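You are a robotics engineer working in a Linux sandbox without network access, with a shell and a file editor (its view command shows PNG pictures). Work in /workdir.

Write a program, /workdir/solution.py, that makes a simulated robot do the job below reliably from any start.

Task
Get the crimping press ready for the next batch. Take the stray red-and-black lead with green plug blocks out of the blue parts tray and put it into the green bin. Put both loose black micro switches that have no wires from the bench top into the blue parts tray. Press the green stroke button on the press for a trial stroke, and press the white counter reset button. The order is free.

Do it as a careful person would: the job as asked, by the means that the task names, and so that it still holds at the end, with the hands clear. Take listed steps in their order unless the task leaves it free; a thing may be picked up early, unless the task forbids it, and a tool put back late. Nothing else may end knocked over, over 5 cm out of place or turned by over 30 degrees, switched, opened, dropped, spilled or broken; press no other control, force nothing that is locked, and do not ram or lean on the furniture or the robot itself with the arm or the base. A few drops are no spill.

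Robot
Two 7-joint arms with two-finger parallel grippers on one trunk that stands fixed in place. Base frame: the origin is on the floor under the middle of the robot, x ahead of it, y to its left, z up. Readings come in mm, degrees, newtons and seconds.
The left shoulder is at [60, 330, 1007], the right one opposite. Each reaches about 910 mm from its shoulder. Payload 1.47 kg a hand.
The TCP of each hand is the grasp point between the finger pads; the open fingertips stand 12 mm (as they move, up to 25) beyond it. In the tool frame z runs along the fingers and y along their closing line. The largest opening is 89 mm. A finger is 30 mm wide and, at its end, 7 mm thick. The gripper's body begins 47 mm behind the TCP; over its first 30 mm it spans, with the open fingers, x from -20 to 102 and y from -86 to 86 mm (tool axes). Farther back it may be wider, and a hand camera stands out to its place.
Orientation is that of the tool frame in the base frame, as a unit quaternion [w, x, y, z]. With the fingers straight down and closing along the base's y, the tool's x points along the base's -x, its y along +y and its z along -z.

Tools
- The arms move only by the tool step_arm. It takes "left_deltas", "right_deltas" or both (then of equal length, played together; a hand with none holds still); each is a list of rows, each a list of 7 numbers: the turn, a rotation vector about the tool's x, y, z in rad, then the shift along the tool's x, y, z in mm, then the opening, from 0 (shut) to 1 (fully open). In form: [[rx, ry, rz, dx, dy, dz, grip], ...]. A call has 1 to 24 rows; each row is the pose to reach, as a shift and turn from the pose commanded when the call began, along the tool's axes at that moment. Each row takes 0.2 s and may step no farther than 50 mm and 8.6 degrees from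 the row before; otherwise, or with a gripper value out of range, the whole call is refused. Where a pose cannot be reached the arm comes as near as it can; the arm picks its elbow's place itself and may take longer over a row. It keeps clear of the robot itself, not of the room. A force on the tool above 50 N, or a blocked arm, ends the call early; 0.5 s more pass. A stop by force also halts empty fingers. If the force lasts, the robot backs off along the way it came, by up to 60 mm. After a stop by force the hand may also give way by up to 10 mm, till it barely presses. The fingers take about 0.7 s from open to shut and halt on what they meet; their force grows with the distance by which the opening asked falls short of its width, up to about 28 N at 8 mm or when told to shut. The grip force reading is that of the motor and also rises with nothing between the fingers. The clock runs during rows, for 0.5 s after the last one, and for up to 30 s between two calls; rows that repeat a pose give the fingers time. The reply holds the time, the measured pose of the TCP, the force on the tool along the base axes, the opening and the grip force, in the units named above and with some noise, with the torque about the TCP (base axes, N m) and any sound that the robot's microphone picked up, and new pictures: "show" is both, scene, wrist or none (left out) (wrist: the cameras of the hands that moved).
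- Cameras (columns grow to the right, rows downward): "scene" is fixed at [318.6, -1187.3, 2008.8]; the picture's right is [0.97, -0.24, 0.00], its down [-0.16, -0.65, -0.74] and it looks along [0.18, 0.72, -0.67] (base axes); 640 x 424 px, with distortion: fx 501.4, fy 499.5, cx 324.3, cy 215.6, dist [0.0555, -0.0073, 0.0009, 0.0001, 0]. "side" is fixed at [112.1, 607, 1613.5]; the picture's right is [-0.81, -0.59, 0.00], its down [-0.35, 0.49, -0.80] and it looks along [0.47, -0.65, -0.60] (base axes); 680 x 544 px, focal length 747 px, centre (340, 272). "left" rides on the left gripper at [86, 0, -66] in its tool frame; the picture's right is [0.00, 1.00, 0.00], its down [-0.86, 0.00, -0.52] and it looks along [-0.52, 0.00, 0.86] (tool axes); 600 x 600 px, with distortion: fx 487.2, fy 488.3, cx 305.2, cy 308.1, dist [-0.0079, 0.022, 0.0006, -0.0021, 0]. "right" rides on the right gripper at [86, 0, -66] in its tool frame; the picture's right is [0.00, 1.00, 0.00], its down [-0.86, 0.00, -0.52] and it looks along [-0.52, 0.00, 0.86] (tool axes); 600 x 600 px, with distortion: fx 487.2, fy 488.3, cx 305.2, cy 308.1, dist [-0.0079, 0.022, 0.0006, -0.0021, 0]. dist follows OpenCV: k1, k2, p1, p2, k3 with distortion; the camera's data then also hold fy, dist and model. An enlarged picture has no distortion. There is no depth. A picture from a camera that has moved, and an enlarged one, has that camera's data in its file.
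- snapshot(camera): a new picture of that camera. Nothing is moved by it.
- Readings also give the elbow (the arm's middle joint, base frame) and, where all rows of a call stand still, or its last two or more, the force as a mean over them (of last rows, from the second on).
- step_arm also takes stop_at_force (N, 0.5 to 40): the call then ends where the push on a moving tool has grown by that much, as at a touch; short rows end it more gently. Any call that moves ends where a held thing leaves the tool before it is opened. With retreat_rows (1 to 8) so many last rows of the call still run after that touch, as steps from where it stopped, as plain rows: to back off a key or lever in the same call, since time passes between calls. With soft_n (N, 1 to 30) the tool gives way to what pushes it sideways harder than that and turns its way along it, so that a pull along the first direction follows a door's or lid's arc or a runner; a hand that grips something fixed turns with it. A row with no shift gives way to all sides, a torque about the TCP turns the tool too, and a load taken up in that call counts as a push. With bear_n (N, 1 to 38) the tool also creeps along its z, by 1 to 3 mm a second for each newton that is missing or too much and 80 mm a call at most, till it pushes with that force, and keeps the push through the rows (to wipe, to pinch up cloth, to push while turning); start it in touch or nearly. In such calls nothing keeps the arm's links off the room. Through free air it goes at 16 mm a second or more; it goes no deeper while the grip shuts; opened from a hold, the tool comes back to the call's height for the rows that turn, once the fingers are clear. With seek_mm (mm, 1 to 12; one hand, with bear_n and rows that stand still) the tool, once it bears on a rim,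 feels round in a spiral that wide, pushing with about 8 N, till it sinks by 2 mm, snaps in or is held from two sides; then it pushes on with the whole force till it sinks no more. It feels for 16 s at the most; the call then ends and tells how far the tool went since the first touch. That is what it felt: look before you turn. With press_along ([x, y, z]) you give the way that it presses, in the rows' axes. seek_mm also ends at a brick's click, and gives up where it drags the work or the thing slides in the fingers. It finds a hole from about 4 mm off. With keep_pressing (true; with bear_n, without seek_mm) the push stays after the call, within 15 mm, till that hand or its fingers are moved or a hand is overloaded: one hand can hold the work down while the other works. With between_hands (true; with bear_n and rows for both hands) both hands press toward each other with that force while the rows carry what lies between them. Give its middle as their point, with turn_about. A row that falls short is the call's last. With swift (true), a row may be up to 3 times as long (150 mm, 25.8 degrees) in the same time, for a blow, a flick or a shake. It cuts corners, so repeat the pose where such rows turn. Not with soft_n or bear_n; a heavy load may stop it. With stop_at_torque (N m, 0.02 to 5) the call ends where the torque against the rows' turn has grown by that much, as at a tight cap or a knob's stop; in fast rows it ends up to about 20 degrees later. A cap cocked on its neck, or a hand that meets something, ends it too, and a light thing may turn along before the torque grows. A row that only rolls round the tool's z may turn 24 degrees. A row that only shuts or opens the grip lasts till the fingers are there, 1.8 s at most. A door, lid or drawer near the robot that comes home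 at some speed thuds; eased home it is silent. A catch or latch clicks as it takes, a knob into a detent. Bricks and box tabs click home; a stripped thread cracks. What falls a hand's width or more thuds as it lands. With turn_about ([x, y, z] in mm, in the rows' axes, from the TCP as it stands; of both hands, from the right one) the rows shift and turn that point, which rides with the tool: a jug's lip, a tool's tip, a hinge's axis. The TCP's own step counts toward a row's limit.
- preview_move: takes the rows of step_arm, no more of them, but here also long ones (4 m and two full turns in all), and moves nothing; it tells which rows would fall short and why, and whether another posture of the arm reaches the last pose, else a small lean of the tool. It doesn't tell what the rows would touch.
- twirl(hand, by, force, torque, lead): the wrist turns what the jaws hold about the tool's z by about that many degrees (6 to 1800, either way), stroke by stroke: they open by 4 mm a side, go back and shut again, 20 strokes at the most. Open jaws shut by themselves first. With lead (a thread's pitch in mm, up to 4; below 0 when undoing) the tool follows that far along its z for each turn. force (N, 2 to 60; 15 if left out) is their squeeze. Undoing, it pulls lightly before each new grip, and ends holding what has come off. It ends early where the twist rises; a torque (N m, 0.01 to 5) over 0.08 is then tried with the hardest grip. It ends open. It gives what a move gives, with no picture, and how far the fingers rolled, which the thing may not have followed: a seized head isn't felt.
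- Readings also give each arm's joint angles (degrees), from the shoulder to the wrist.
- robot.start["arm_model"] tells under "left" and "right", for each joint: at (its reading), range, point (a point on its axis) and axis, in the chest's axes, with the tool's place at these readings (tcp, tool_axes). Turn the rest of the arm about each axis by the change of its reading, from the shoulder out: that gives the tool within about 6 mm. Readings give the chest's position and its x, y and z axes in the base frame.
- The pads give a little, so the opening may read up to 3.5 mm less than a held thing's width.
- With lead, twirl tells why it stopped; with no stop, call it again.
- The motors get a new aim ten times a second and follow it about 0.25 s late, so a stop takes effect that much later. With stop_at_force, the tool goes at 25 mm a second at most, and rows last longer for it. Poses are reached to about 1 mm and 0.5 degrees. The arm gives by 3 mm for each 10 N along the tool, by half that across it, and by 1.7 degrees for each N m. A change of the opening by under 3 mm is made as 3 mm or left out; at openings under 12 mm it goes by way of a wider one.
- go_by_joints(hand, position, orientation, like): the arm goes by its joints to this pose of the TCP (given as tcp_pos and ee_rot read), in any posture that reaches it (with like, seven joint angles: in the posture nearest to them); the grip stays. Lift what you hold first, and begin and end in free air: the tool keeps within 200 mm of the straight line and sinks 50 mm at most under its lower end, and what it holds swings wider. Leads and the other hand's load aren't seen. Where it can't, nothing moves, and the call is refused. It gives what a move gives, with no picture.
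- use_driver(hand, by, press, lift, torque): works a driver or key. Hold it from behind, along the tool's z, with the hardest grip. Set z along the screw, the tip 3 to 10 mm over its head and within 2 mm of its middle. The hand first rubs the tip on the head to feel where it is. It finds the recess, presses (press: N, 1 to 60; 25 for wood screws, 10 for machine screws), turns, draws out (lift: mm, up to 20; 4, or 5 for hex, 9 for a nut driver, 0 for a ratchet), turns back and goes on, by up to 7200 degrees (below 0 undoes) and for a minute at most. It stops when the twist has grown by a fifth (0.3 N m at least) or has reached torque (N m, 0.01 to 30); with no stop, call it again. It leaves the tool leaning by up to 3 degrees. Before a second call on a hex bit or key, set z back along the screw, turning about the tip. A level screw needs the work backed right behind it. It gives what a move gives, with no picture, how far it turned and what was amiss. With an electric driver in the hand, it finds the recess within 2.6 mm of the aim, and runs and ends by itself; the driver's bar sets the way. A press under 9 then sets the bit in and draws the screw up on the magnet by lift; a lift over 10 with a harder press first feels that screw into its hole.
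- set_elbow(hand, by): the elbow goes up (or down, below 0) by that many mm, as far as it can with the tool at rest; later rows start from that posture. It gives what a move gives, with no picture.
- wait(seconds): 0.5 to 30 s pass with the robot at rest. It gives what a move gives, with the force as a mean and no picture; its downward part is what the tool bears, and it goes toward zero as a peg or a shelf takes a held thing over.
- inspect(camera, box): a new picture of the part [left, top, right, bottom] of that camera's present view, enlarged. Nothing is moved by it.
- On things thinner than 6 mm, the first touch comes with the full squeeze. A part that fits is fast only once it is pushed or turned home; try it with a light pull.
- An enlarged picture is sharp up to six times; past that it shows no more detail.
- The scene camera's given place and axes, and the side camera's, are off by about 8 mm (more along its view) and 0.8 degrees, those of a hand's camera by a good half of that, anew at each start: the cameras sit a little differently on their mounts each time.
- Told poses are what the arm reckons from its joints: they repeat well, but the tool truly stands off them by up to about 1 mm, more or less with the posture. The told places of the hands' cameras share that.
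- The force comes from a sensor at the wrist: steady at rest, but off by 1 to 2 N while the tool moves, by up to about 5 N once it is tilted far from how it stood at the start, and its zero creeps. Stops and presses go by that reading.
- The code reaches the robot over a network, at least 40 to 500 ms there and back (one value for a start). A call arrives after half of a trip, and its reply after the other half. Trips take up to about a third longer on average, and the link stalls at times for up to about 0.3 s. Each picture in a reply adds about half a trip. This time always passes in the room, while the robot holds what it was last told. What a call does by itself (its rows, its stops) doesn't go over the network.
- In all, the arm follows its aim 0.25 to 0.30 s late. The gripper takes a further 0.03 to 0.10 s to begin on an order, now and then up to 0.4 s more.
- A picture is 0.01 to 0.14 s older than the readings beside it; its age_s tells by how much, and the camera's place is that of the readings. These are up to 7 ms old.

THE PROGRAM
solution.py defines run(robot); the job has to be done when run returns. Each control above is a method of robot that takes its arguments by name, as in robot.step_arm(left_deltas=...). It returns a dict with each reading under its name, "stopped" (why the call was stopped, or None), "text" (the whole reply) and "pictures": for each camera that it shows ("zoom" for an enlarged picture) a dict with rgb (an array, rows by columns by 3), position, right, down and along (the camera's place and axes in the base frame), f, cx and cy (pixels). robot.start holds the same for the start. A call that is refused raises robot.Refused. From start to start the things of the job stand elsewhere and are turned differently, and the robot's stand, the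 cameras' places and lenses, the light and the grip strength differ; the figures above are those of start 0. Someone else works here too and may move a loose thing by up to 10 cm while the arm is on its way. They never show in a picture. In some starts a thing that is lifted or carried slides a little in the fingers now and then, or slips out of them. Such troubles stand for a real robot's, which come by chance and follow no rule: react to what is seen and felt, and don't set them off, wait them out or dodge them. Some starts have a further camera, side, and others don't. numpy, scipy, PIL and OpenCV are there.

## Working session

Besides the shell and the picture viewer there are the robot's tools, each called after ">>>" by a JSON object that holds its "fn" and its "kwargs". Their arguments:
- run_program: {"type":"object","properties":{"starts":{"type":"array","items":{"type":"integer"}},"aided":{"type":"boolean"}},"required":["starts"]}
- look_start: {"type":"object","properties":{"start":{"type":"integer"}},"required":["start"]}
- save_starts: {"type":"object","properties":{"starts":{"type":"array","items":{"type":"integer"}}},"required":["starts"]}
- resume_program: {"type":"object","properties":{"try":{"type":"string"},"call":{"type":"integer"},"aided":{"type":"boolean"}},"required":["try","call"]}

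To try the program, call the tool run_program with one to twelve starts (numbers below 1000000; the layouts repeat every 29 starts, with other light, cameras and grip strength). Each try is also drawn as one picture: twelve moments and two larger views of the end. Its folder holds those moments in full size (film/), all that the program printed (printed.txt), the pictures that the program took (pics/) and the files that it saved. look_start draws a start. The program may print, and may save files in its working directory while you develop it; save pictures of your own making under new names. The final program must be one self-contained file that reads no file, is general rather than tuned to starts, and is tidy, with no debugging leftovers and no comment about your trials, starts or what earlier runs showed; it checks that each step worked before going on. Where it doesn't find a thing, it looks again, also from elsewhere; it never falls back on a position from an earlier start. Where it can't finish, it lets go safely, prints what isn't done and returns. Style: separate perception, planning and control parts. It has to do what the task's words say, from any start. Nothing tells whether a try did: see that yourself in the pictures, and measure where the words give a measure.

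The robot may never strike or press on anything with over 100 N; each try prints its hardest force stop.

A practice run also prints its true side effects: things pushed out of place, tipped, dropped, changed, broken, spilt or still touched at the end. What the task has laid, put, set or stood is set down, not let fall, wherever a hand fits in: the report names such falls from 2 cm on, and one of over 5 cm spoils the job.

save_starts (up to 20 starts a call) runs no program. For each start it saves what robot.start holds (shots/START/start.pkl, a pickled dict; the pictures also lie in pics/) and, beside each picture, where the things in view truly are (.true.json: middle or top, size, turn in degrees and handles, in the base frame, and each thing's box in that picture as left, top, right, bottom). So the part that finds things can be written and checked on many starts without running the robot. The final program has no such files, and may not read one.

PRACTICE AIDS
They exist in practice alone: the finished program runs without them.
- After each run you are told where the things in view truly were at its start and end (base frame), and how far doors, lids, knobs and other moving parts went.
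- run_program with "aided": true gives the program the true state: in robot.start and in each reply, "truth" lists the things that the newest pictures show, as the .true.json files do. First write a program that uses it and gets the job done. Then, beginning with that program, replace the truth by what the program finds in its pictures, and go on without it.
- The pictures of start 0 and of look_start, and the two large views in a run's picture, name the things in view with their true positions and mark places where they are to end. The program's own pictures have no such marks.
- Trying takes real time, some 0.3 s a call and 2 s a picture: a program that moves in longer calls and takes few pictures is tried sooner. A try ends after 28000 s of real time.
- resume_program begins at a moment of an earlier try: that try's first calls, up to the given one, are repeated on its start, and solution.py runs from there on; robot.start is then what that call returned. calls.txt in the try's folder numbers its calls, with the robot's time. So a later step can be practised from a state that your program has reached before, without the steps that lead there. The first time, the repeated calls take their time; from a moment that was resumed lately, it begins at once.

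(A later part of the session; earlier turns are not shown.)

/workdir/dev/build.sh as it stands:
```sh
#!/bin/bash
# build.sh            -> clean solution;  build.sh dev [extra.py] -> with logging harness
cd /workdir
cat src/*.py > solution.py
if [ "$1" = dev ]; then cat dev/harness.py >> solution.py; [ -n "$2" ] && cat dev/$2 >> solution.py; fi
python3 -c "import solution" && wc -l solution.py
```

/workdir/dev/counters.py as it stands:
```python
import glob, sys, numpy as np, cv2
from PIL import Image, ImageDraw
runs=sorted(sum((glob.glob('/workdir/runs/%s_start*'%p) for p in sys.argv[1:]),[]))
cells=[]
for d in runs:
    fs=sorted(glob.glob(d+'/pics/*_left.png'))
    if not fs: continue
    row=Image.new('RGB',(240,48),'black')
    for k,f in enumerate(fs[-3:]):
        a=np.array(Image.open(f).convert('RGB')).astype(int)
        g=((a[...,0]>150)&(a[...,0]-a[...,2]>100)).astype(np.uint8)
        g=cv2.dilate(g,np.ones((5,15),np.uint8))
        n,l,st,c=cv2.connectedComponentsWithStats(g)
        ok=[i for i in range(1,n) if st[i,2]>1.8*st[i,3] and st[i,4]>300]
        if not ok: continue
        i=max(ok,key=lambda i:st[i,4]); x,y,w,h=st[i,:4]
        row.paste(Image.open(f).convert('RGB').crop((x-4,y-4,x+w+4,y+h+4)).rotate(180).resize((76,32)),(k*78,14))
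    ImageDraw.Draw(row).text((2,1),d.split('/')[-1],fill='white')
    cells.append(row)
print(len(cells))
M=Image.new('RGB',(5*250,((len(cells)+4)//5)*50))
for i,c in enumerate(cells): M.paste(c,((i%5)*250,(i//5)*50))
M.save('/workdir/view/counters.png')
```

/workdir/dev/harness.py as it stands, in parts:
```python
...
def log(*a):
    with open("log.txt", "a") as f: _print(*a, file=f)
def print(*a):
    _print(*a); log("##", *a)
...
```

>>> {"fn": "run_program", "kwargs": {"starts": [239,300,306,311,312,315,316,340,194,246,240,179], "aided": true}}

```text
start 239: the program ran to its end; ended at 77 s after 49 calls; force stops 0; side effects: none; picture: runs/035_start239/film.png
truly, at the start (base frame, mm): ferrite of the front lead middle [720.0, -113.0, 822.0], turned -74.0 degrees; parts bin middle [515.0, -506.0, 812.0], turned 78.0 degrees; spare micro switch middle [501.0, -145.0, 755.0], turned -150.0 degrees; parts tray middle [754.0, -89.0, 790.0], turned -79.0 degrees; spare micro switch middle [430.0, -361.0, 753.0], turned -45.0 degrees; stroke button middle [610.0, 148.0, 1128.0], slid to -0.0 (shut 0.0, open 4.0); counter reset button middle [610.0, 198.0, 1128.0], slid to -0.0 (shut 0.0, open 4.0); press power switch middle [606.0, 249.0, 1128.0], turned to 90.0 degrees (shut 0.0, open 90.0); terminal reel middle [569.0, 250.0, 1500.0], turned to 0.0 degrees (shut -190.0, open 360.0); press ram middle [619.0, 187.0, 944.0], slid to 0.0 (shut 0.0, open 30.0)
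truly, at the end (base frame, mm): ferrite of the front lead middle [720.0, -113.0, 822.0], turned -74.0 degrees; parts bin middle [515.0, -506.0, 812.0], turned 78.0 degrees; spare micro switch middle [501.0, -145.0, 755.0], turned -150.0 degrees; parts tray middle [754.0, -89.0, 790.0], turned -79.0 degrees; spare micro switch middle [430.0, -361.0, 753.0], turned -45.0 degrees; stroke button middle [610.0, 148.0, 1128.0], slid to -0.0 (shut 0.0, open 4.0); counter reset button middle [610.0, 198.0, 1128.0], slid to -0.0 (shut 0.0, open 4.0); press power switch middle [606.0, 249.0, 1128.0], turned to 90.0 degrees (shut 0.0, open 90.0); terminal reel middle [569.0, 250.0, 1500.0], turned to 0.0 degrees (shut -190.0, open 360.0)
truly, parts that move: stroke button slides from 0 (shut) to 4 (open) mm: -0 at the start, -0 to 4 on the way, -0 at the end; counter reset button slides from 0 (shut) to 4 (open) mm: -0 at the start, -0 to 4 on the way, -0 at the end; press power switch turns from 0 (shut) to 90 (open) degrees: 90 at the start, 90 to 90 on the way, 90 at the end; terminal reel turns from -190 (shut) to 360 (open) degrees: 0 at the start, 0 to 0 on the way, 0 at the end; press ram slides from 0 (shut) to 30 (open) mm: 0 at the start, 0 to 0 on the way, 0 at the end; sixteenth switch lever turns from 0 (shut) to 16 (open) degrees: -0 at the start, -0 to -0 on the way, -0 at the end; spent carrier strip turns from -25 (shut) to 40 (open) degrees: -23.7 at the start, -23.7 to -23.7 on the way, -23.7 at the end

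start 300: the program ran to its end; ended at 69 s after 49 calls; force stops 0; side effects: none; picture: runs/035_start300/film.png
truly, at the start (base frame, mm): ferrite of the front lead middle [720.0, -69.0, 822.0], turned -70.0 degrees; parts bin middle [509.0, -517.0, 812.0], turned 64.0 degrees; spare micro switch middle [596.0, -310.0, 753.0], turned 24.0 degrees; parts tray middle [755.0, -39.0, 790.0], turned -78.0 degrees; spare micro switch middle [446.0, -205.0, 753.0], turned 134.0 degrees; stroke button middle [610.0, 198.0, 1128.0], slid to -0.0 (shut 0.0, open 4.0); counter reset button middle [610.0, 248.0, 1128.0], slid to -0.0 (shut 0.0, open 4.0); press power switch middle [606.0, 299.0, 1128.0], turned to 90.0 degrees (shut 0.0, open 90.0); terminal reel middle [569.0, 300.0, 1500.0], turned to 0.0 degrees (shut -190.0, open 360.0); press ram middle [619.0, 237.0, 944.0], slid to 0.0 (shut 0.0, open 30.0)
truly, at the end (base frame, mm): ferrite of the front lead middle [720.0, -69.0, 822.0], turned -70.0 degrees; parts bin middle [509.0, -517.0, 812.0], turned 64.0 degrees; spare micro switch middle [596.0, -310.0, 753.0], turned 24.0 degrees; parts tray middle [755.0, -39.0, 790.0], turned -78.0 degrees; spare micro switch middle [446.0, -205.0, 753.0], turned 134.0 degrees; stroke button middle [610.0, 198.0, 1128.0], slid to -0.0 (shut 0.0, open 4.0); counter reset button middle [610.0, 248.0, 1128.0], slid to -0.0 (shut 0.0, open 4.0); press power switch middle [606.0, 299.0, 1128.0], turned to 90.0 degrees (shut 0.0, open 90.0); terminal reel middle [569.0, 300.0, 1500.0], turned to 0.0 degrees (shut -190.0, open 360.0)
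truly, parts that move: stroke button slides from 0 (shut) to 4 (open) mm: -0 at the start, -0 to 4 on the way, -0 at the end; counter reset button slides from 0 (shut) to 4 (open) mm: -0 at the start, -0 to 4 on the way, -0 at the end; press power switch turns from 0 (shut) to 90 (open) degrees: 90 at the start, 90 to 90 on the way, 90 at the end; terminal reel turns from -190 (shut) to 360 (open) degrees: 0 at the start, 0 to 0 on the way, 0 at the end; press ram slides from 0 (shut) to 30 (open) mm: 0 at the start, 0 to 0 on the way, 0 at the end; sixteenth switch lever turns from 0 (shut) to 16 (open) degrees: -0 at the start, -0 to -0 on the way, -0 at the end; spent carrier strip turns from -25 (shut) to 40 (open) degrees: -23.7 at the start, -23.7 to -23.7 on the way, -23.7 at the end

start 306: the program ran to its end; ended at 70 s after 58 calls; force stops 0; side effects: none; picture: runs/035_start306/film.png
truly, at the start (base frame, mm): ferrite of the front lead middle [738.0, 132.0, 822.0], turned -68.0 degrees; parts bin middle [525.0, -363.0, 812.0], turned -172.0 degrees; spare micro switch middle [484.0, -204.0, 753.0], turned 65.0 degrees; parts tray middle [755.0, 161.0, 790.0], turned -78.0 degrees; spare micro switch middle [429.0, -31.0, 753.0], turned -97.0 degrees; stroke button middle [610.0, 398.0, 1128.0], slid to -0.0 (shut 0.0, open 4.0); counter reset button middle [610.0, 448.0, 1128.0], slid to -0.0 (shut 0.0, open 4.0)
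truly, at the end (base frame, mm): ferrite of the front lead middle [738.0, 132.0, 822.0], turned -68.0 degrees; parts bin middle [525.0, -363.0, 812.0], turned -172.0 degrees; spare micro switch middle [484.0, -204.0, 753.0], turned 65.0 degrees; parts tray middle [755.0, 161.0, 790.0], turned -78.0 degrees; spare micro switch middle [429.0, -31.0, 753.0], turned -97.0 degrees; stroke button middle [610.0, 398.0, 1128.0], slid to -0.0 (shut 0.0, open 4.0); counter reset button middle [610.0, 448.0, 1128.0], slid to -0.0 (shut 0.0, open 4.0); press power switch middle [606.0, 499.0, 1128.0], turned to 90.0 degrees (shut 0.0, open 90.0); terminal reel middle [569.0, 500.0, 1500.0], turned to 0.0 degrees (shut -190.0, open 360.0); press ram middle [619.0, 437.0, 944.0], slid to 0.0 (shut 0.0, open 30.0)
truly, parts that move: stroke button slides from 0 (shut) to 4 (open) mm: -0 at the start, -0 to 4 on the way, -0 at the end; counter reset button slides from 0 (shut) to 4 (open) mm: -0 at the start, -0 to 4 on the way, -0 at the end; press power switch turns from 0 (shut) to 90 (open) degrees: 90 at the start, 90 to 90 on the way, 90 at the end; press ram slides from 0 (shut) to 30 (open) mm: 0 at the start, 0 to 0 on the way, 0 at the end; sixteenth switch lever turns from 0 (shut) to 16 (open) degrees: -0 at the start, -0 to -0 on the way, -0 at the end; ninth switch lever turns from 0 (shut) to 16 (open) degrees: -0 at the start, -0 to -0 on the way, -0 at the end; terminal reel turns from -190 (shut) to 360 (open) degrees: 0 at the start, 0 to 0 on the way, 0 at the end; spent carrier strip turns from -25 (shut) to 40 (open) degrees: -23.7 at the start, -23.7 to -23.7 on the way, -23.7 at the end

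start 311: the program ran to its end; ended at 64 s after 51 calls; force stops 0; side effects: none; picture: runs/035_start311/film.png
truly, at the start (base frame, mm): ferrite of the front lead middle [721.0, -20.0, 822.0], turned -71.0 degrees; parts bin middle [536.0, -588.0, 812.0], turned -126.0 degrees; spare micro switch middle [675.0, -261.0, 753.0], turned 100.0 degrees; parts tray middle [755.0, 11.0, 790.0], turned -78.0 degrees; spare micro switch middle [424.0, -76.0, 753.0], turned -14.0 degrees; stroke button middle [610.0, 248.0, 1128.0], slid to -0.0 (shut 0.0, open 4.0); counter reset button middle [610.0, 298.0, 1128.0], slid to -0.0 (shut 0.0, open 4.0); terminal reel middle [569.0, 350.0, 1500.0], turned to 0.0 degrees (shut -190.0, open 360.0); press power switch middle [606.0, 349.0, 1128.0], turned to 90.0 degrees (shut 0.0, open 90.0)
truly, at the end (base frame, mm): ferrite of the front lead middle [721.0, -20.0, 822.0], turned -71.0 degrees; parts bin middle [536.0, -588.0, 812.0], turned -126.0 degrees; spare micro switch middle [675.0, -261.0, 753.0], turned 100.0 degrees; parts tray middle [755.0, 11.0, 790.0], turned -78.0 degrees; spare micro switch middle [424.0, -76.0, 753.0], turned -14.0 degrees; stroke button middle [610.0, 248.0, 1128.0], slid to -0.0 (shut 0.0, open 4.0); counter reset button middle [610.0, 298.0, 1128.0], slid to -0.0 (shut 0.0, open 4.0); press power switch middle [606.0, 349.0, 1128.0], turned to 90.0 degrees (shut 0.0, open 90.0); terminal reel middle [569.0, 350.0, 1500.0], turned to 0.0 degrees (shut -190.0, open 360.0); press ram middle [619.0, 287.0, 944.0], slid to 0.0 (shut 0.0, open 30.0)
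truly, parts that move: stroke button slides from 0 (shut) to 4 (open) mm: -0 at the start, -0 to 4 on the way, -0 at the end; counter reset button slides from 0 (shut) to 4 (open) mm: -0 at the start, -0 to 4 on the way, -0 at the end; terminal reel turns from -190 (shut) to 360 (open) degrees: 0 at the start, 0 to 0 on the way, 0 at the end; press power switch turns from 0 (shut) to 90 (open) degrees: 90 at the start, 90 to 90 on the way, 90 at the end; press ram slides from 0 (shut) to 30 (open) mm: 0 at the start, 0 to 0 on the way, 0 at the end; sixteenth switch lever turns from 0 (shut) to 16 (open) degrees: -0 at the start, -0 to -0 on the way, -0 at the end; spent carrier strip turns from -25 (shut) to 40 (open) degrees: -23.7 at the start, -23.7 to -23.7 on the way, -23.7 at the end

start 312: the program ran to its end; ended at 65 s after 50 calls; force stops 0; side effects: none; picture: runs/035_start312/film.png
truly, at the start (base frame, mm): ferrite of the front lead middle [720.0, -21.0, 822.0], turned -69.0 degrees; parts bin middle [545.0, -435.0, 812.0], turned -112.0 degrees; spare micro switch middle [492.0, -53.0, 753.0], turned -26.0 degrees; parts tray middle [755.0, 11.0, 790.0], turned -78.0 degrees; spare micro switch middle [428.0, -205.0, 753.0], turned 66.0 degrees; stroke button middle [610.0, 248.0, 1128.0], slid to -0.0 (shut 0.0, open 4.0); counter reset button middle [610.0, 298.0, 1128.0], slid to -0.0 (shut 0.0, open 4.0); press power switch middle [606.0, 349.0, 1128.0], turned to 90.0 degrees (shut 0.0, open 90.0); terminal reel middle [569.0, 350.0, 1500.0], turned to 0.0 degrees (shut -190.0, open 360.0); press ram middle [619.0, 287.0, 944.0], slid to 0.0 (shut 0.0, open 30.0)
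truly, at the end (base frame, mm): ferrite of the front lead middle [720.0, -21.0, 822.0], turned -69.0 degrees; parts bin middle [545.0, -435.0, 812.0], turned -112.0 degrees; spare micro switch middle [492.0, -53.0, 753.0], turned -26.0 degrees; parts tray middle [755.0, 11.0, 790.0], turned -78.0 degrees; spare micro switch middle [428.0, -205.0, 753.0], turned 66.0 degrees; stroke button middle [610.0, 248.0, 1128.0], slid to -0.0 (shut 0.0, open 4.0); counter reset button middle [610.0, 298.0, 1128.0], slid to -0.0 (shut 0.0, open 4.0); press power switch middle [606.0, 349.0, 1128.0], turned to 90.0 degrees (shut 0.0, open 90.0); terminal reel middle [569.0, 350.0, 1500.0], turned to 0.0 degrees (shut -190.0, open 360.0); press ram middle [619.0, 287.0, 944.0], slid to 0.0 (shut 0.0, open 30.0)
truly, parts that move: stroke button slides from 0 (shut) to 4 (open) mm: -0 at the start, -0 to 4 on the way, -0 at the end; counter reset button slides from 0 (shut) to 4 (open) mm: -0 at the start, -0 to 4 on the way, -0 at the end; press power switch turns from 0 (shut) to 90 (open) degrees: 90 at the start, 90 to 90 on the way, 90 at the end; terminal reel turns from -190 (shut) to 360 (open) degrees: 0 at the start, 0 to 0 on the way, 0 at the end; press ram slides from 0 (shut) to 30 (open) mm: 0 at the start, 0 to 0 on the way, 0 at the end; sixteenth switch lever turns from 0 (shut) to 16 (open) degrees: -0 at the start, -0 to -0 on the way, -0 at the end; spent carrier strip turns from -25 (shut) to 40 (open) degrees: -23.7 at the start, -23.7 to -23.7 on the way, -23.7 at the end

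start 315: the program ran to its end; ended at 68 s after 53 calls; force stops 0; side effects: none; picture: runs/035_start315/film.png
truly, at the start (base frame, mm): ferrite of the front lead middle [723.0, -69.0, 822.0], turned -69.0 degrees; parts bin middle [541.0, -556.0, 812.0], turned 78.0 degrees; spare micro switch middle [459.0, -165.0, 753.0], turned -141.0 degrees; parts tray middle [755.0, -39.0, 790.0], turned -78.0 degrees; spare micro switch middle [656.0, -307.0, 753.0], turned -65.0 degrees; stroke button middle [610.0, 198.0, 1128.0], slid to -0.0 (shut 0.0, open 4.0); counter reset button middle [610.0, 248.0, 1128.0], slid to -0.0 (shut 0.0, open 4.0); terminal reel middle [569.0, 300.0, 1500.0], turned to 0.0 degrees (shut -190.0, open 360.0); press power switch middle [606.0, 299.0, 1128.0], turned to 90.0 degrees (shut 0.0, open 90.0)
truly, at the end (base frame, mm): ferrite of the front lead middle [723.0, -69.0, 822.0], turned -69.0 degrees; parts bin middle [541.0, -556.0, 812.0], turned 78.0 degrees; spare micro switch middle [459.0, -165.0, 753.0], turned -141.0 degrees; parts tray middle [755.0, -39.0, 790.0], turned -78.0 degrees; spare micro switch middle [656.0, -307.0, 753.0], turned -65.0 degrees; stroke button middle [610.0, 198.0, 1128.0], slid to -0.0 (shut 0.0, open 4.0); counter reset button middle [610.0, 248.0, 1128.0], slid to -0.0 (shut 0.0, open 4.0); press power switch middle [606.0, 299.0, 1128.0], turned to 90.0 degrees (shut 0.0, open 90.0); terminal reel middle [569.0, 300.0, 1500.0], turned to 0.0 degrees (shut -190.0, open 360.0)
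truly, parts that move: stroke button slides from 0 (shut) to 4 (open) mm: -0 at the start, -0 to 4 on the way, -0 at the end; counter reset button slides from 0 (shut) to 4 (open) mm: -0 at the start, -0 to 4 on the way, -0 at the end; terminal reel turns from -190 (shut) to 360 (open) degrees: 0 at the start, 0 to 0 on the way, 0 at the end; press power switch turns from 0 (shut) to 90 (open) degrees: 90 at the start, 90 to 90 on the way, 90 at the end; press ram slides from 0 (shut) to 30 (open) mm: 0 at the start, 0 to 0 on the way, 0 at the end; sixteenth switch lever turns from 0 (shut) to 16 (open) degrees: -0 at the start, -0 to -0 on the way, -0 at the end; spent carrier strip turns from -25 (shut) to 40 (open) degrees: -23.7 at the start, -23.7 to -23.7 on the way, -23.7 at the end

start 316: the program ran to its end; ended at 62 s after 51 calls; force stops 0; side effects: none; picture: runs/035_start316/film.png
truly, at the start (base frame, mm): ferrite of the front lead middle [776.0, -117.0, 822.0], turned -70.0 degrees; parts bin middle [534.0, -540.0, 812.0], turned -178.0 degrees; spare micro switch middle [511.0, -357.0, 753.0], turned 71.0 degrees; parts tray middle [805.0, -89.0, 790.0], turned -78.0 degrees; spare micro switch middle [485.0, -254.0, 753.0], turned -148.0 degrees; stroke button middle [660.0, 148.0, 1128.0], slid to -0.0 (shut 0.0, open 4.0); press power switch middle [656.0, 249.0, 1128.0], turned to 90.0 degrees (shut 0.0, open 90.0); terminal reel middle [619.0, 250.0, 1500.0], turned to 0.0 degrees (shut -190.0, open 360.0)
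truly, at the end (base frame, mm): ferrite of the front lead middle [776.0, -117.0, 822.0], turned -70.0 degrees; parts bin middle [534.0, -540.0, 812.0], turned -178.0 degrees; spare micro switch middle [511.0, -357.0, 753.0], turned 71.0 degrees; parts tray middle [805.0, -89.0, 790.0], turned -78.0 degrees; spare micro switch middle [485.0, -254.0, 753.0], turned -148.0 degrees; stroke button middle [660.0, 148.0, 1128.0], slid to -0.0 (shut 0.0, open 4.0); counter reset button middle [660.0, 198.0, 1128.0], slid to -0.0 (shut 0.0, open 4.0); press power switch middle [656.0, 249.0, 1128.0], turned to 90.0 degrees (shut 0.0, open 90.0)
truly, parts that move: stroke button slides from 0 (shut) to 4 (open) mm: -0 at the start, -0 to 4 on the way, -0 at the end; press power switch turns from 0 (shut) to 90 (open) degrees: 90 at the start, 90 to 90 on the way, 90 at the end; terminal reel turns from -190 (shut) to 360 (open) degrees: 0 at the start, 0 to 0 on the way, 0 at the end; press ram slides from 0 (shut) to 30 (open) mm: 0 at the start, 0 to 0 on the way, 0 at the end; counter reset button slides from 0 (shut) to 4 (open) mm: -0 at the start, -0 to 4 on the way, -0 at the end; spent carrier strip turns from -25 (shut) to 40 (open) degrees: -23.7 at the start, -23.7 to -23.7 on the way, -23.7 at the end

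start 340: the program ran to its end; ended at 66 s after 50 calls; force stops 0; side effects: none; picture: runs/035_start340/film.png
truly, at the start (base frame, mm): ferrite of the front lead middle [730.0, -17.0, 822.0], turned -76.0 degrees; parts bin middle [536.0, -588.0, 812.0], turned -126.0 degrees; spare micro switch middle [675.0, -262.0, 753.0], turned 100.0 degrees; parts tray middle [755.0, 10.0, 790.0], turned -78.0 degrees; spare micro switch middle [425.0, -76.0, 753.0], turned -15.0 degrees; stroke button middle [610.0, 248.0, 1128.0], slid to -0.0 (shut 0.0, open 4.0); counter reset button middle [610.0, 298.0, 1128.0], slid to -0.0 (shut 0.0, open 4.0); press power switch middle [606.0, 349.0, 1128.0], turned to 90.0 degrees (shut 0.0, open 90.0); terminal reel middle [569.0, 350.0, 1500.0], turned to 0.0 degrees (shut -190.0, open 360.0); press ram middle [619.0, 287.0, 944.0], slid to 0.0 (shut 0.0, open 30.0)
truly, at the end (base frame, mm): ferrite of the front lead middle [730.0, -17.0, 822.0], turned -76.0 degrees; parts bin middle [536.0, -588.0, 812.0], turned -126.0 degrees; spare micro switch middle [675.0, -262.0, 753.0], turned 100.0 degrees; parts tray middle [755.0, 10.0, 790.0], turned -78.0 degrees; spare micro switch middle [425.0, -76.0, 753.0], turned -15.0 degrees; stroke button middle [610.0, 248.0, 1128.0], slid to -0.0 (shut 0.0, open 4.0); counter reset button middle [610.0, 298.0, 1128.0], slid to -0.0 (shut 0.0, open 4.0); press power switch middle [606.0, 349.0, 1128.0], turned to 90.0 degrees (shut 0.0, open 90.0); terminal reel middle [569.0, 350.0, 1500.0], turned to 0.0 degrees (shut -190.0, open 360.0); press ram middle [619.0, 287.0, 944.0], slid to 0.0 (shut 0.0, open 30.0)
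truly, parts that move: stroke button slides from 0 (shut) to 4 (open) mm: -0 at the start, -0 to 4 on the way, -0 at the end; counter reset button slides from 0 (shut) to 4 (open) mm: -0 at the start, -0 to 4 on the way, -0 at the end; press power switch turns from 0 (shut) to 90 (open) degrees: 90 at the start, 90 to 90 on the way, 90 at the end; terminal reel turns from -190 (shut) to 360 (open) degrees: 0 at the start, 0 to 0 on the way, 0 at the end; press ram slides from 0 (shut) to 30 (open) mm: 0 at the start, 0 to 0 on the way, 0 at the end; sixteenth switch lever turns from 0 (shut) to 16 (open) degrees: -0 at the start, -0 to -0 on the way, -0 at the end; spent carrier strip turns from -25 (shut) to 40 (open) degrees: -23.7 at the start, -23.7 to -23.7 on the way, -23.7 at the end

start 194: the program ran to its end; ended at 67 s after 51 calls; force stops 0; side effects: none; picture: runs/035_start194/film.png
truly, at the start (base frame, mm): ferrite of the front lead middle [735.0, -56.0, 822.0], turned -76.0 degrees; parts bin middle [504.0, -624.0, 812.0], turned -91.0 degrees; spare micro switch middle [432.0, -66.0, 753.0], turned 84.0 degrees; parts tray middle [755.0, -39.0, 790.0], turned -79.0 degrees; spare micro switch middle [612.0, -318.0, 753.0], turned 8.0 degrees; stroke button middle [610.0, 198.0, 1128.0], slid to -0.0 (shut 0.0, open 4.0); counter reset button middle [610.0, 248.0, 1128.0], slid to -0.0 (shut 0.0, open 4.0); terminal reel middle [569.0, 300.0, 1500.0], turned to 0.0 degrees (shut -190.0, open 360.0); press power switch middle [606.0, 299.0, 1128.0], turned to 90.0 degrees (shut 0.0, open 90.0)
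truly, at the end (base frame, mm): ferrite of the front lead middle [735.0, -56.0, 822.0], turned -76.0 degrees; parts bin middle [504.0, -624.0, 812.0], turned -91.0 degrees; spare micro switch middle [432.0, -66.0, 753.0], turned 84.0 degrees; parts tray middle [755.0, -39.0, 790.0], turned -79.0 degrees; spare micro switch middle [612.0, -318.0, 753.0], turned 8.0 degrees; stroke button middle [610.0, 198.0, 1128.0], slid to -0.0 (shut 0.0, open 4.0); counter reset button middle [610.0, 248.0, 1128.0], slid to -0.0 (shut 0.0, open 4.0); press power switch middle [606.0, 299.0, 1128.0], turned to 90.0 degrees (shut 0.0, open 90.0); terminal reel middle [569.0, 300.0, 1500.0], turned to 0.0 degrees (shut -190.0, open 360.0)
truly, parts that move: stroke button slides from 0 (shut) to 4 (open) mm: -0 at the start, -0 to 4 on the way, -0 at the end; counter reset button slides from 0 (shut) to 4 (open) mm: -0 at the start, -0 to 4 on the way, -0 at the end; terminal reel turns from -190 (shut) to 360 (open) degrees: 0 at the start, 0 to 0 on the way, 0 at the end; press power switch turns from 0 (shut) to 90 (open) degrees: 90 at the start, 90 to 90 on the way, 90 at the end; press ram slides from 0 (shut) to 30 (open) mm: 0 at the start, 0 to 0 on the way, 0 at the end; sixteenth switch lever turns from 0 (shut) to 16 (open) degrees: -0 at the start, -0 to -0 on the way, -0 at the end; spent carrier strip turns from -25 (shut) to 40 (open) degrees: -23.7 at the start, -23.7 to -23.7 on the way, -23.7 at the end

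start 246: the program ran to its end; ended at 61 s after 50 calls; force stops 0; side effects: none; picture: runs/035_start246/film.png
truly, at the start (base frame, mm): ferrite of the front lead middle [726.0, -68.0, 822.0], turned -70.0 degrees; parts bin middle [527.0, -433.0, 812.0], turned -31.0 degrees; spare micro switch middle [545.0, -259.0, 753.0], turned 16.0 degrees; parts tray middle [755.0, -39.0, 790.0], turned -78.0 degrees; spare micro switch middle [424.0, -93.0, 753.0], turned 26.0 degrees; stroke button middle [610.0, 198.0, 1128.0], slid to -0.0 (shut 0.0, open 4.0); counter reset button middle [610.0, 248.0, 1128.0], slid to -0.0 (shut 0.0, open 4.0); press power switch middle [606.0, 299.0, 1128.0], turned to 90.0 degrees (shut 0.0, open 90.0); terminal reel middle [569.0, 300.0, 1500.0], turned to 0.0 degrees (shut -190.0, open 360.0)
truly, at the end (base frame, mm): ferrite of the front lead middle [726.0, -68.0, 822.0], turned -70.0 degrees; parts bin middle [527.0, -433.0, 812.0], turned -31.0 degrees; spare micro switch middle [545.0, -259.0, 753.0], turned 16.0 degrees; parts tray middle [755.0, -39.0, 790.0], turned -78.0 degrees; spare micro switch middle [424.0, -93.0, 753.0], turned 26.0 degrees; stroke button middle [610.0, 198.0, 1128.0], slid to -0.0 (shut 0.0, open 4.0); counter reset button middle [610.0, 248.0, 1128.0], slid to -0.0 (shut 0.0, open 4.0); press power switch middle [606.0, 299.0, 1128.0], turned to 90.0 degrees (shut 0.0, open 90.0); terminal reel middle [569.0, 300.0, 1500.0], turned to 0.0 degrees (shut -190.0, open 360.0)
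truly, parts that move: stroke button slides from 0 (shut) to 4 (open) mm: -0 at the start, -0 to 4 on the way, -0 at the end; counter reset button slides from 0 (shut) to 4 (open) mm: -0 at the start, -0 to 4 on the way, -0 at the end; press power switch turns from 0 (shut) to 90 (open) degrees: 90 at the start, 90 to 90 on the way, 90 at the end; terminal reel turns from -190 (shut) to 360 (open) degrees: 0 at the start, 0 to 0 on the way, 0 at the end; press ram slides from 0 (shut) to 30 (open) mm: 0 at the start, 0 to 0 on the way, 0 at the end; sixteenth switch lever turns from 0 (shut) to 16 (open) degrees: -0 at the start, -0 to -0 on the way, -0 at the end; spent carrier strip turns from -25 (shut) to 40 (open) degrees: -23.7 at the start, -23.7 to -23.7 on the way, -23.7 at the end

start 240: the program ran to its end; ended at 72 s after 48 calls; force stops 0; side effects: none; picture: runs/035_start240/film.png
truly, at the start (base frame, mm): ferrite of the front lead middle [677.0, -21.0, 822.0], turned -72.0 degrees; parts bin middle [452.0, -551.0, 812.0], turned -59.0 degrees; spare micro switch middle [425.0, -103.0, 753.0], turned -26.0 degrees; parts tray middle [705.0, 11.0, 790.0], turned -78.0 degrees; spare micro switch middle [436.0, 1.0, 758.0], turned -94.0 degrees; stroke button middle [560.0, 248.0, 1128.0], slid to -0.0 (shut 0.0, open 4.0); counter reset button middle [560.0, 298.0, 1128.0], slid to -0.0 (shut 0.0, open 4.0); press power switch middle [556.0, 349.0, 1128.0], turned to 90.0 degrees (shut 0.0, open 90.0); terminal reel middle [519.0, 350.0, 1500.0], turned to 0.0 degrees (shut -190.0, open 360.0); press ram middle [569.0, 287.0, 944.0], slid to 0.0 (shut 0.0, open 30.0)
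truly, at the end (base frame, mm): ferrite of the front lead middle [677.0, -21.0, 822.0], turned -72.0 degrees; parts bin middle [452.0, -551.0, 812.0], turned -59.0 degrees; spare micro switch middle [425.0, -103.0, 753.0], turned -26.0 degrees; parts tray middle [705.0, 11.0, 790.0], turned -78.0 degrees; spare micro switch middle [436.0, 1.0, 758.0], turned -94.0 degrees; stroke button middle [560.0, 248.0, 1128.0], slid to -0.0 (shut 0.0, open 4.0); counter reset button middle [560.0, 298.0, 1128.0], slid to -0.0 (shut 0.0, open 4.0); press power switch middle [556.0, 349.0, 1128.0], turned to 90.0 degrees (shut 0.0, open 90.0); terminal reel middle [519.0, 350.0, 1500.0], turned to 0.0 degrees (shut -190.0, open 360.0); press ram middle [569.0, 287.0, 944.0], slid to 0.0 (shut 0.0, open 30.0); check sheet middle [646.0, 465.0, 951.0], turned -92.0 degrees
truly, parts that move: stroke button slides from 0 (shut) to 4 (open) mm: -0 at the start, -0 to 4 on the way, -0 at the end; counter reset button slides from 0 (shut) to 4 (open) mm: -0 at the start, -0 to 4 on the way, -0 at the end; press power switch turns from 0 (shut) to 90 (open) degrees: 90 at the start, 90 to 90 on the way, 90 at the end; terminal reel turns from -190 (shut) to 360 (open) degrees: 0 at the start, 0 to 0 on the way, 0 at the end; press ram slides from 0 (shut) to 30 (open) mm: 0 at the start, 0 to 0 on the way, 0 at the end; spent carrier strip turns from -25 (shut) to 40 (open) degrees: -23.7 at the start, -23.7 to -23.7 on the way, -23.7 at the end

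start 179: the program ran to its end; ended at 86 s after 56 calls; force stops 0; side effects: none; picture: runs/035_start179/film.png
truly, at the start (base frame, mm): ferrite of the front lead middle [719.0, 132.0, 822.0], turned -66.0 degrees; parts bin middle [536.0, -391.0, 812.0], turned -29.0 degrees; spare micro switch middle [450.0, 175.0, 753.0], turned 90.0 degrees; parts tray middle [754.0, 161.0, 790.0], turned -78.0 degrees; spare micro switch middle [537.0, -194.0, 753.0], turned 135.0 degrees; stroke button middle [610.0, 398.0, 1128.0], slid to -0.0 (shut 0.0, open 4.0); counter reset button middle [610.0, 448.0, 1128.0], slid to -0.0 (shut 0.0, open 4.0); press power switch middle [606.0, 499.0, 1128.0], turned to 90.0 degrees (shut 0.0, open 90.0); terminal reel middle [569.0, 500.0, 1500.0], turned to 0.0 degrees (shut -190.0, open 360.0)
truly, at the end (base frame, mm): ferrite of the front lead middle [719.0, 132.0, 822.0], turned -66.0 degrees; parts bin middle [536.0, -391.0, 812.0], turned -29.0 degrees; spare micro switch middle [450.0, 175.0, 753.0], turned 90.0 degrees; parts tray middle [754.0, 161.0, 790.0], turned -78.0 degrees; spare micro switch middle [537.0, -194.0, 753.0], turned 135.0 degrees; stroke button middle [610.0, 398.0, 1128.0], slid to -0.0 (shut 0.0, open 4.0); counter reset button middle [610.0, 448.0, 1128.0], slid to -0.0 (shut 0.0, open 4.0); press power switch middle [606.0, 499.0, 1128.0], turned to 90.0 degrees (shut 0.0, open 90.0); terminal reel middle [569.0, 500.0, 1500.0], turned to 0.0 degrees (shut -190.0, open 360.0); press ram middle [619.0, 437.0, 944.0], slid to 0.0 (shut 0.0, open 30.0)
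truly, parts that move: stroke button slides from 0 (shut) to 4 (open) mm: -0 at the start, -0 to 4 on the way, -0 at the end; counter reset button slides from 0 (shut) to 4 (open) mm: -0 at the start, -0 to 4 on the way, -0 at the end; press power switch turns from 0 (shut) to 90 (open) degrees: 90 at the start, 90 to 90 on the way, 90 at the end; terminal reel turns from -190 (shut) to 360 (open) degrees: 0 at the start, 0 to 0 on the way, 0 at the end; press ram slides from 0 (shut) to 30 (open) mm: 0 at the start, 0 to 0 on the way, 0 at the end; sixteenth switch lever turns from 0 (shut) to 16 (open) degrees: -0 at the start, -0 to -0 on the way, -0 at the end; ninth switch lever turns from 0 (shut) to 16 (open) degrees: -0 at the start, -0 to -0 on the way, -0 at the end; spent carrier strip turns from -25 (shut) to 40 (open) degrees: -23.7 at the start, -23.7 to -23.7 on the way, -23.7 at the end
```

```bash
cd /workdir && dev/build.sh && python dev/counters.py 035; for d in runs/035_start*; do python - $d <<'E'
import sys,re,numpy as np
L=open(sys.argv[1]+'/log.txt').read().splitlines()
i=[k for k,l in enumerate(L) if 'locate_panel' in l][-1]
j=[k for k,l in enumerate(L) if 'counter_changed' in l]
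z=[k for k,l in enumerate(L) if 'counter_is_zero' in l]
def seg(a,b):
    out=[]
    for l in L[a:b]:
        m=re.match(r'\s+l t\d+ n(\d+) \[([^]]*)\].* F \[([^]]*)\]',l)
        if m and m.group(1)=='3': out.append((np.array(m.group(2).split(),float),np.array(m.group(3).split(),float),'click' in l))
    f=[-o[1][0] for o in out]
    return f"n{len(out)} peak {max(f)-f[2]:.0f}N clicks {sum(o[2] for o in out)} side {np.abs(out[-1][0][1:]-out[-8][0][1:]).max():.1f}"
print(sys.argv[1][-8:], '| stroke', seg(i,j[0]), [L[k].split()[-1] for k in j], '| reset', seg(j[-1],z[0]), [L[k].split()[-1] for k in z])
E
done
```

```text
1949 solution.py
12
start179 | stroke n14 peak 9N clicks 1 side 0.3 ['True'] | reset n14 peak 14N clicks 1 side 0.6 ['True']
start194 | stroke n15 peak 9N clicks 1 side 0.3 ['True'] | reset n15 peak 12N clicks 1 side 0.3 ['True']
start239 | stroke n14 peak 8N clicks 1 side 0.2 ['True'] | reset n14 peak 11N clicks 1 side 0.7 ['True']
start240 | stroke n13 peak 9N clicks 1 side 0.7 ['True'] | reset n14 peak 17N clicks 1 side 0.2 ['True']
start246 | stroke n15 peak 9N clicks 1 side 0.4 ['True'] | reset n14 peak 14N clicks 1 side 0.2 ['True']
start300 | stroke n14 peak 8N clicks 1 side 0.4 ['True'] | reset n14 peak 14N clicks 1 side 0.3 ['True']
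start306 | stroke n16 peak 12N clicks 1 side 0.3 ['True'] | reset n15 peak 12N clicks 1 side 0.3 ['True']
start311 | stroke n14 peak 14N clicks 1 side 0.1 ['True'] | reset n14 peak 14N clicks 1 side 0.2 ['True']
start312 | stroke n14 peak 12N clicks 1 side 0.4 ['True'] | reset n15 peak 17N clicks 1 side 0.9 ['True']
start315 | stroke n15 peak 10N clicks 1 side 0.4 ['True'] | reset n15 peak 16N clicks 1 side 0.3 ['True']
start316 | stroke n15 peak 12N clicks 1 side 0.4 ['True'] | reset n14 peak 10N clicks 1 side 0.4 ['True']
start340 | stroke n14 peak 9N clicks 1 side 0.4 ['True'] | reset n13 peak 11N clicks 1 side 0.1 ['True']
```

View /workdir/view/counters.png

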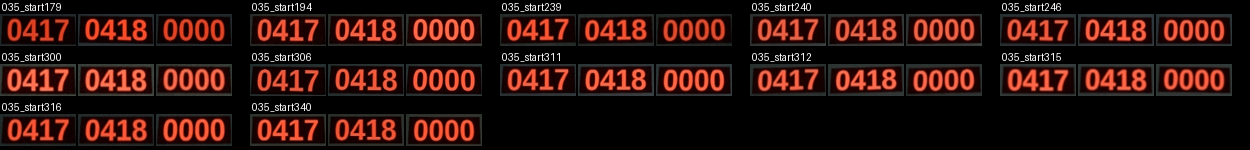

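```bash
cd /workdir && diff backup/032/solution.py solution.py; awk 'length>120' solution.py | wc -l; mkdir -p backup/036 && cp solution.py src/*.py backup/036/ && md5sum solution.py
```

```text
1501c1501,1502
<         """Touch a button and push it home by small steps. True if it clicked."""
---
>         """Push a button home by small steps, reading the force after each. True if it clicked.
>         A guarded move would give way after its touch, and so press the button twice."""
1504c1505
<         self._go(self._before(button, 12.0), stride=15.0, tolerance=1.5)
---
>         self._go(self._before(button, 10.0), stride=15.0, tolerance=1.0)
1506d1506
<         arm.feel(self._before(button, -10.0), force=1.5, stride=1.0)
1508a1509
>             arm.nudge(1.5 * inward)
1514d1514
<             arm.nudge(inward)
0
f4e616c98582cdfbf1d9fecbf03d0e1e  solution.py
```

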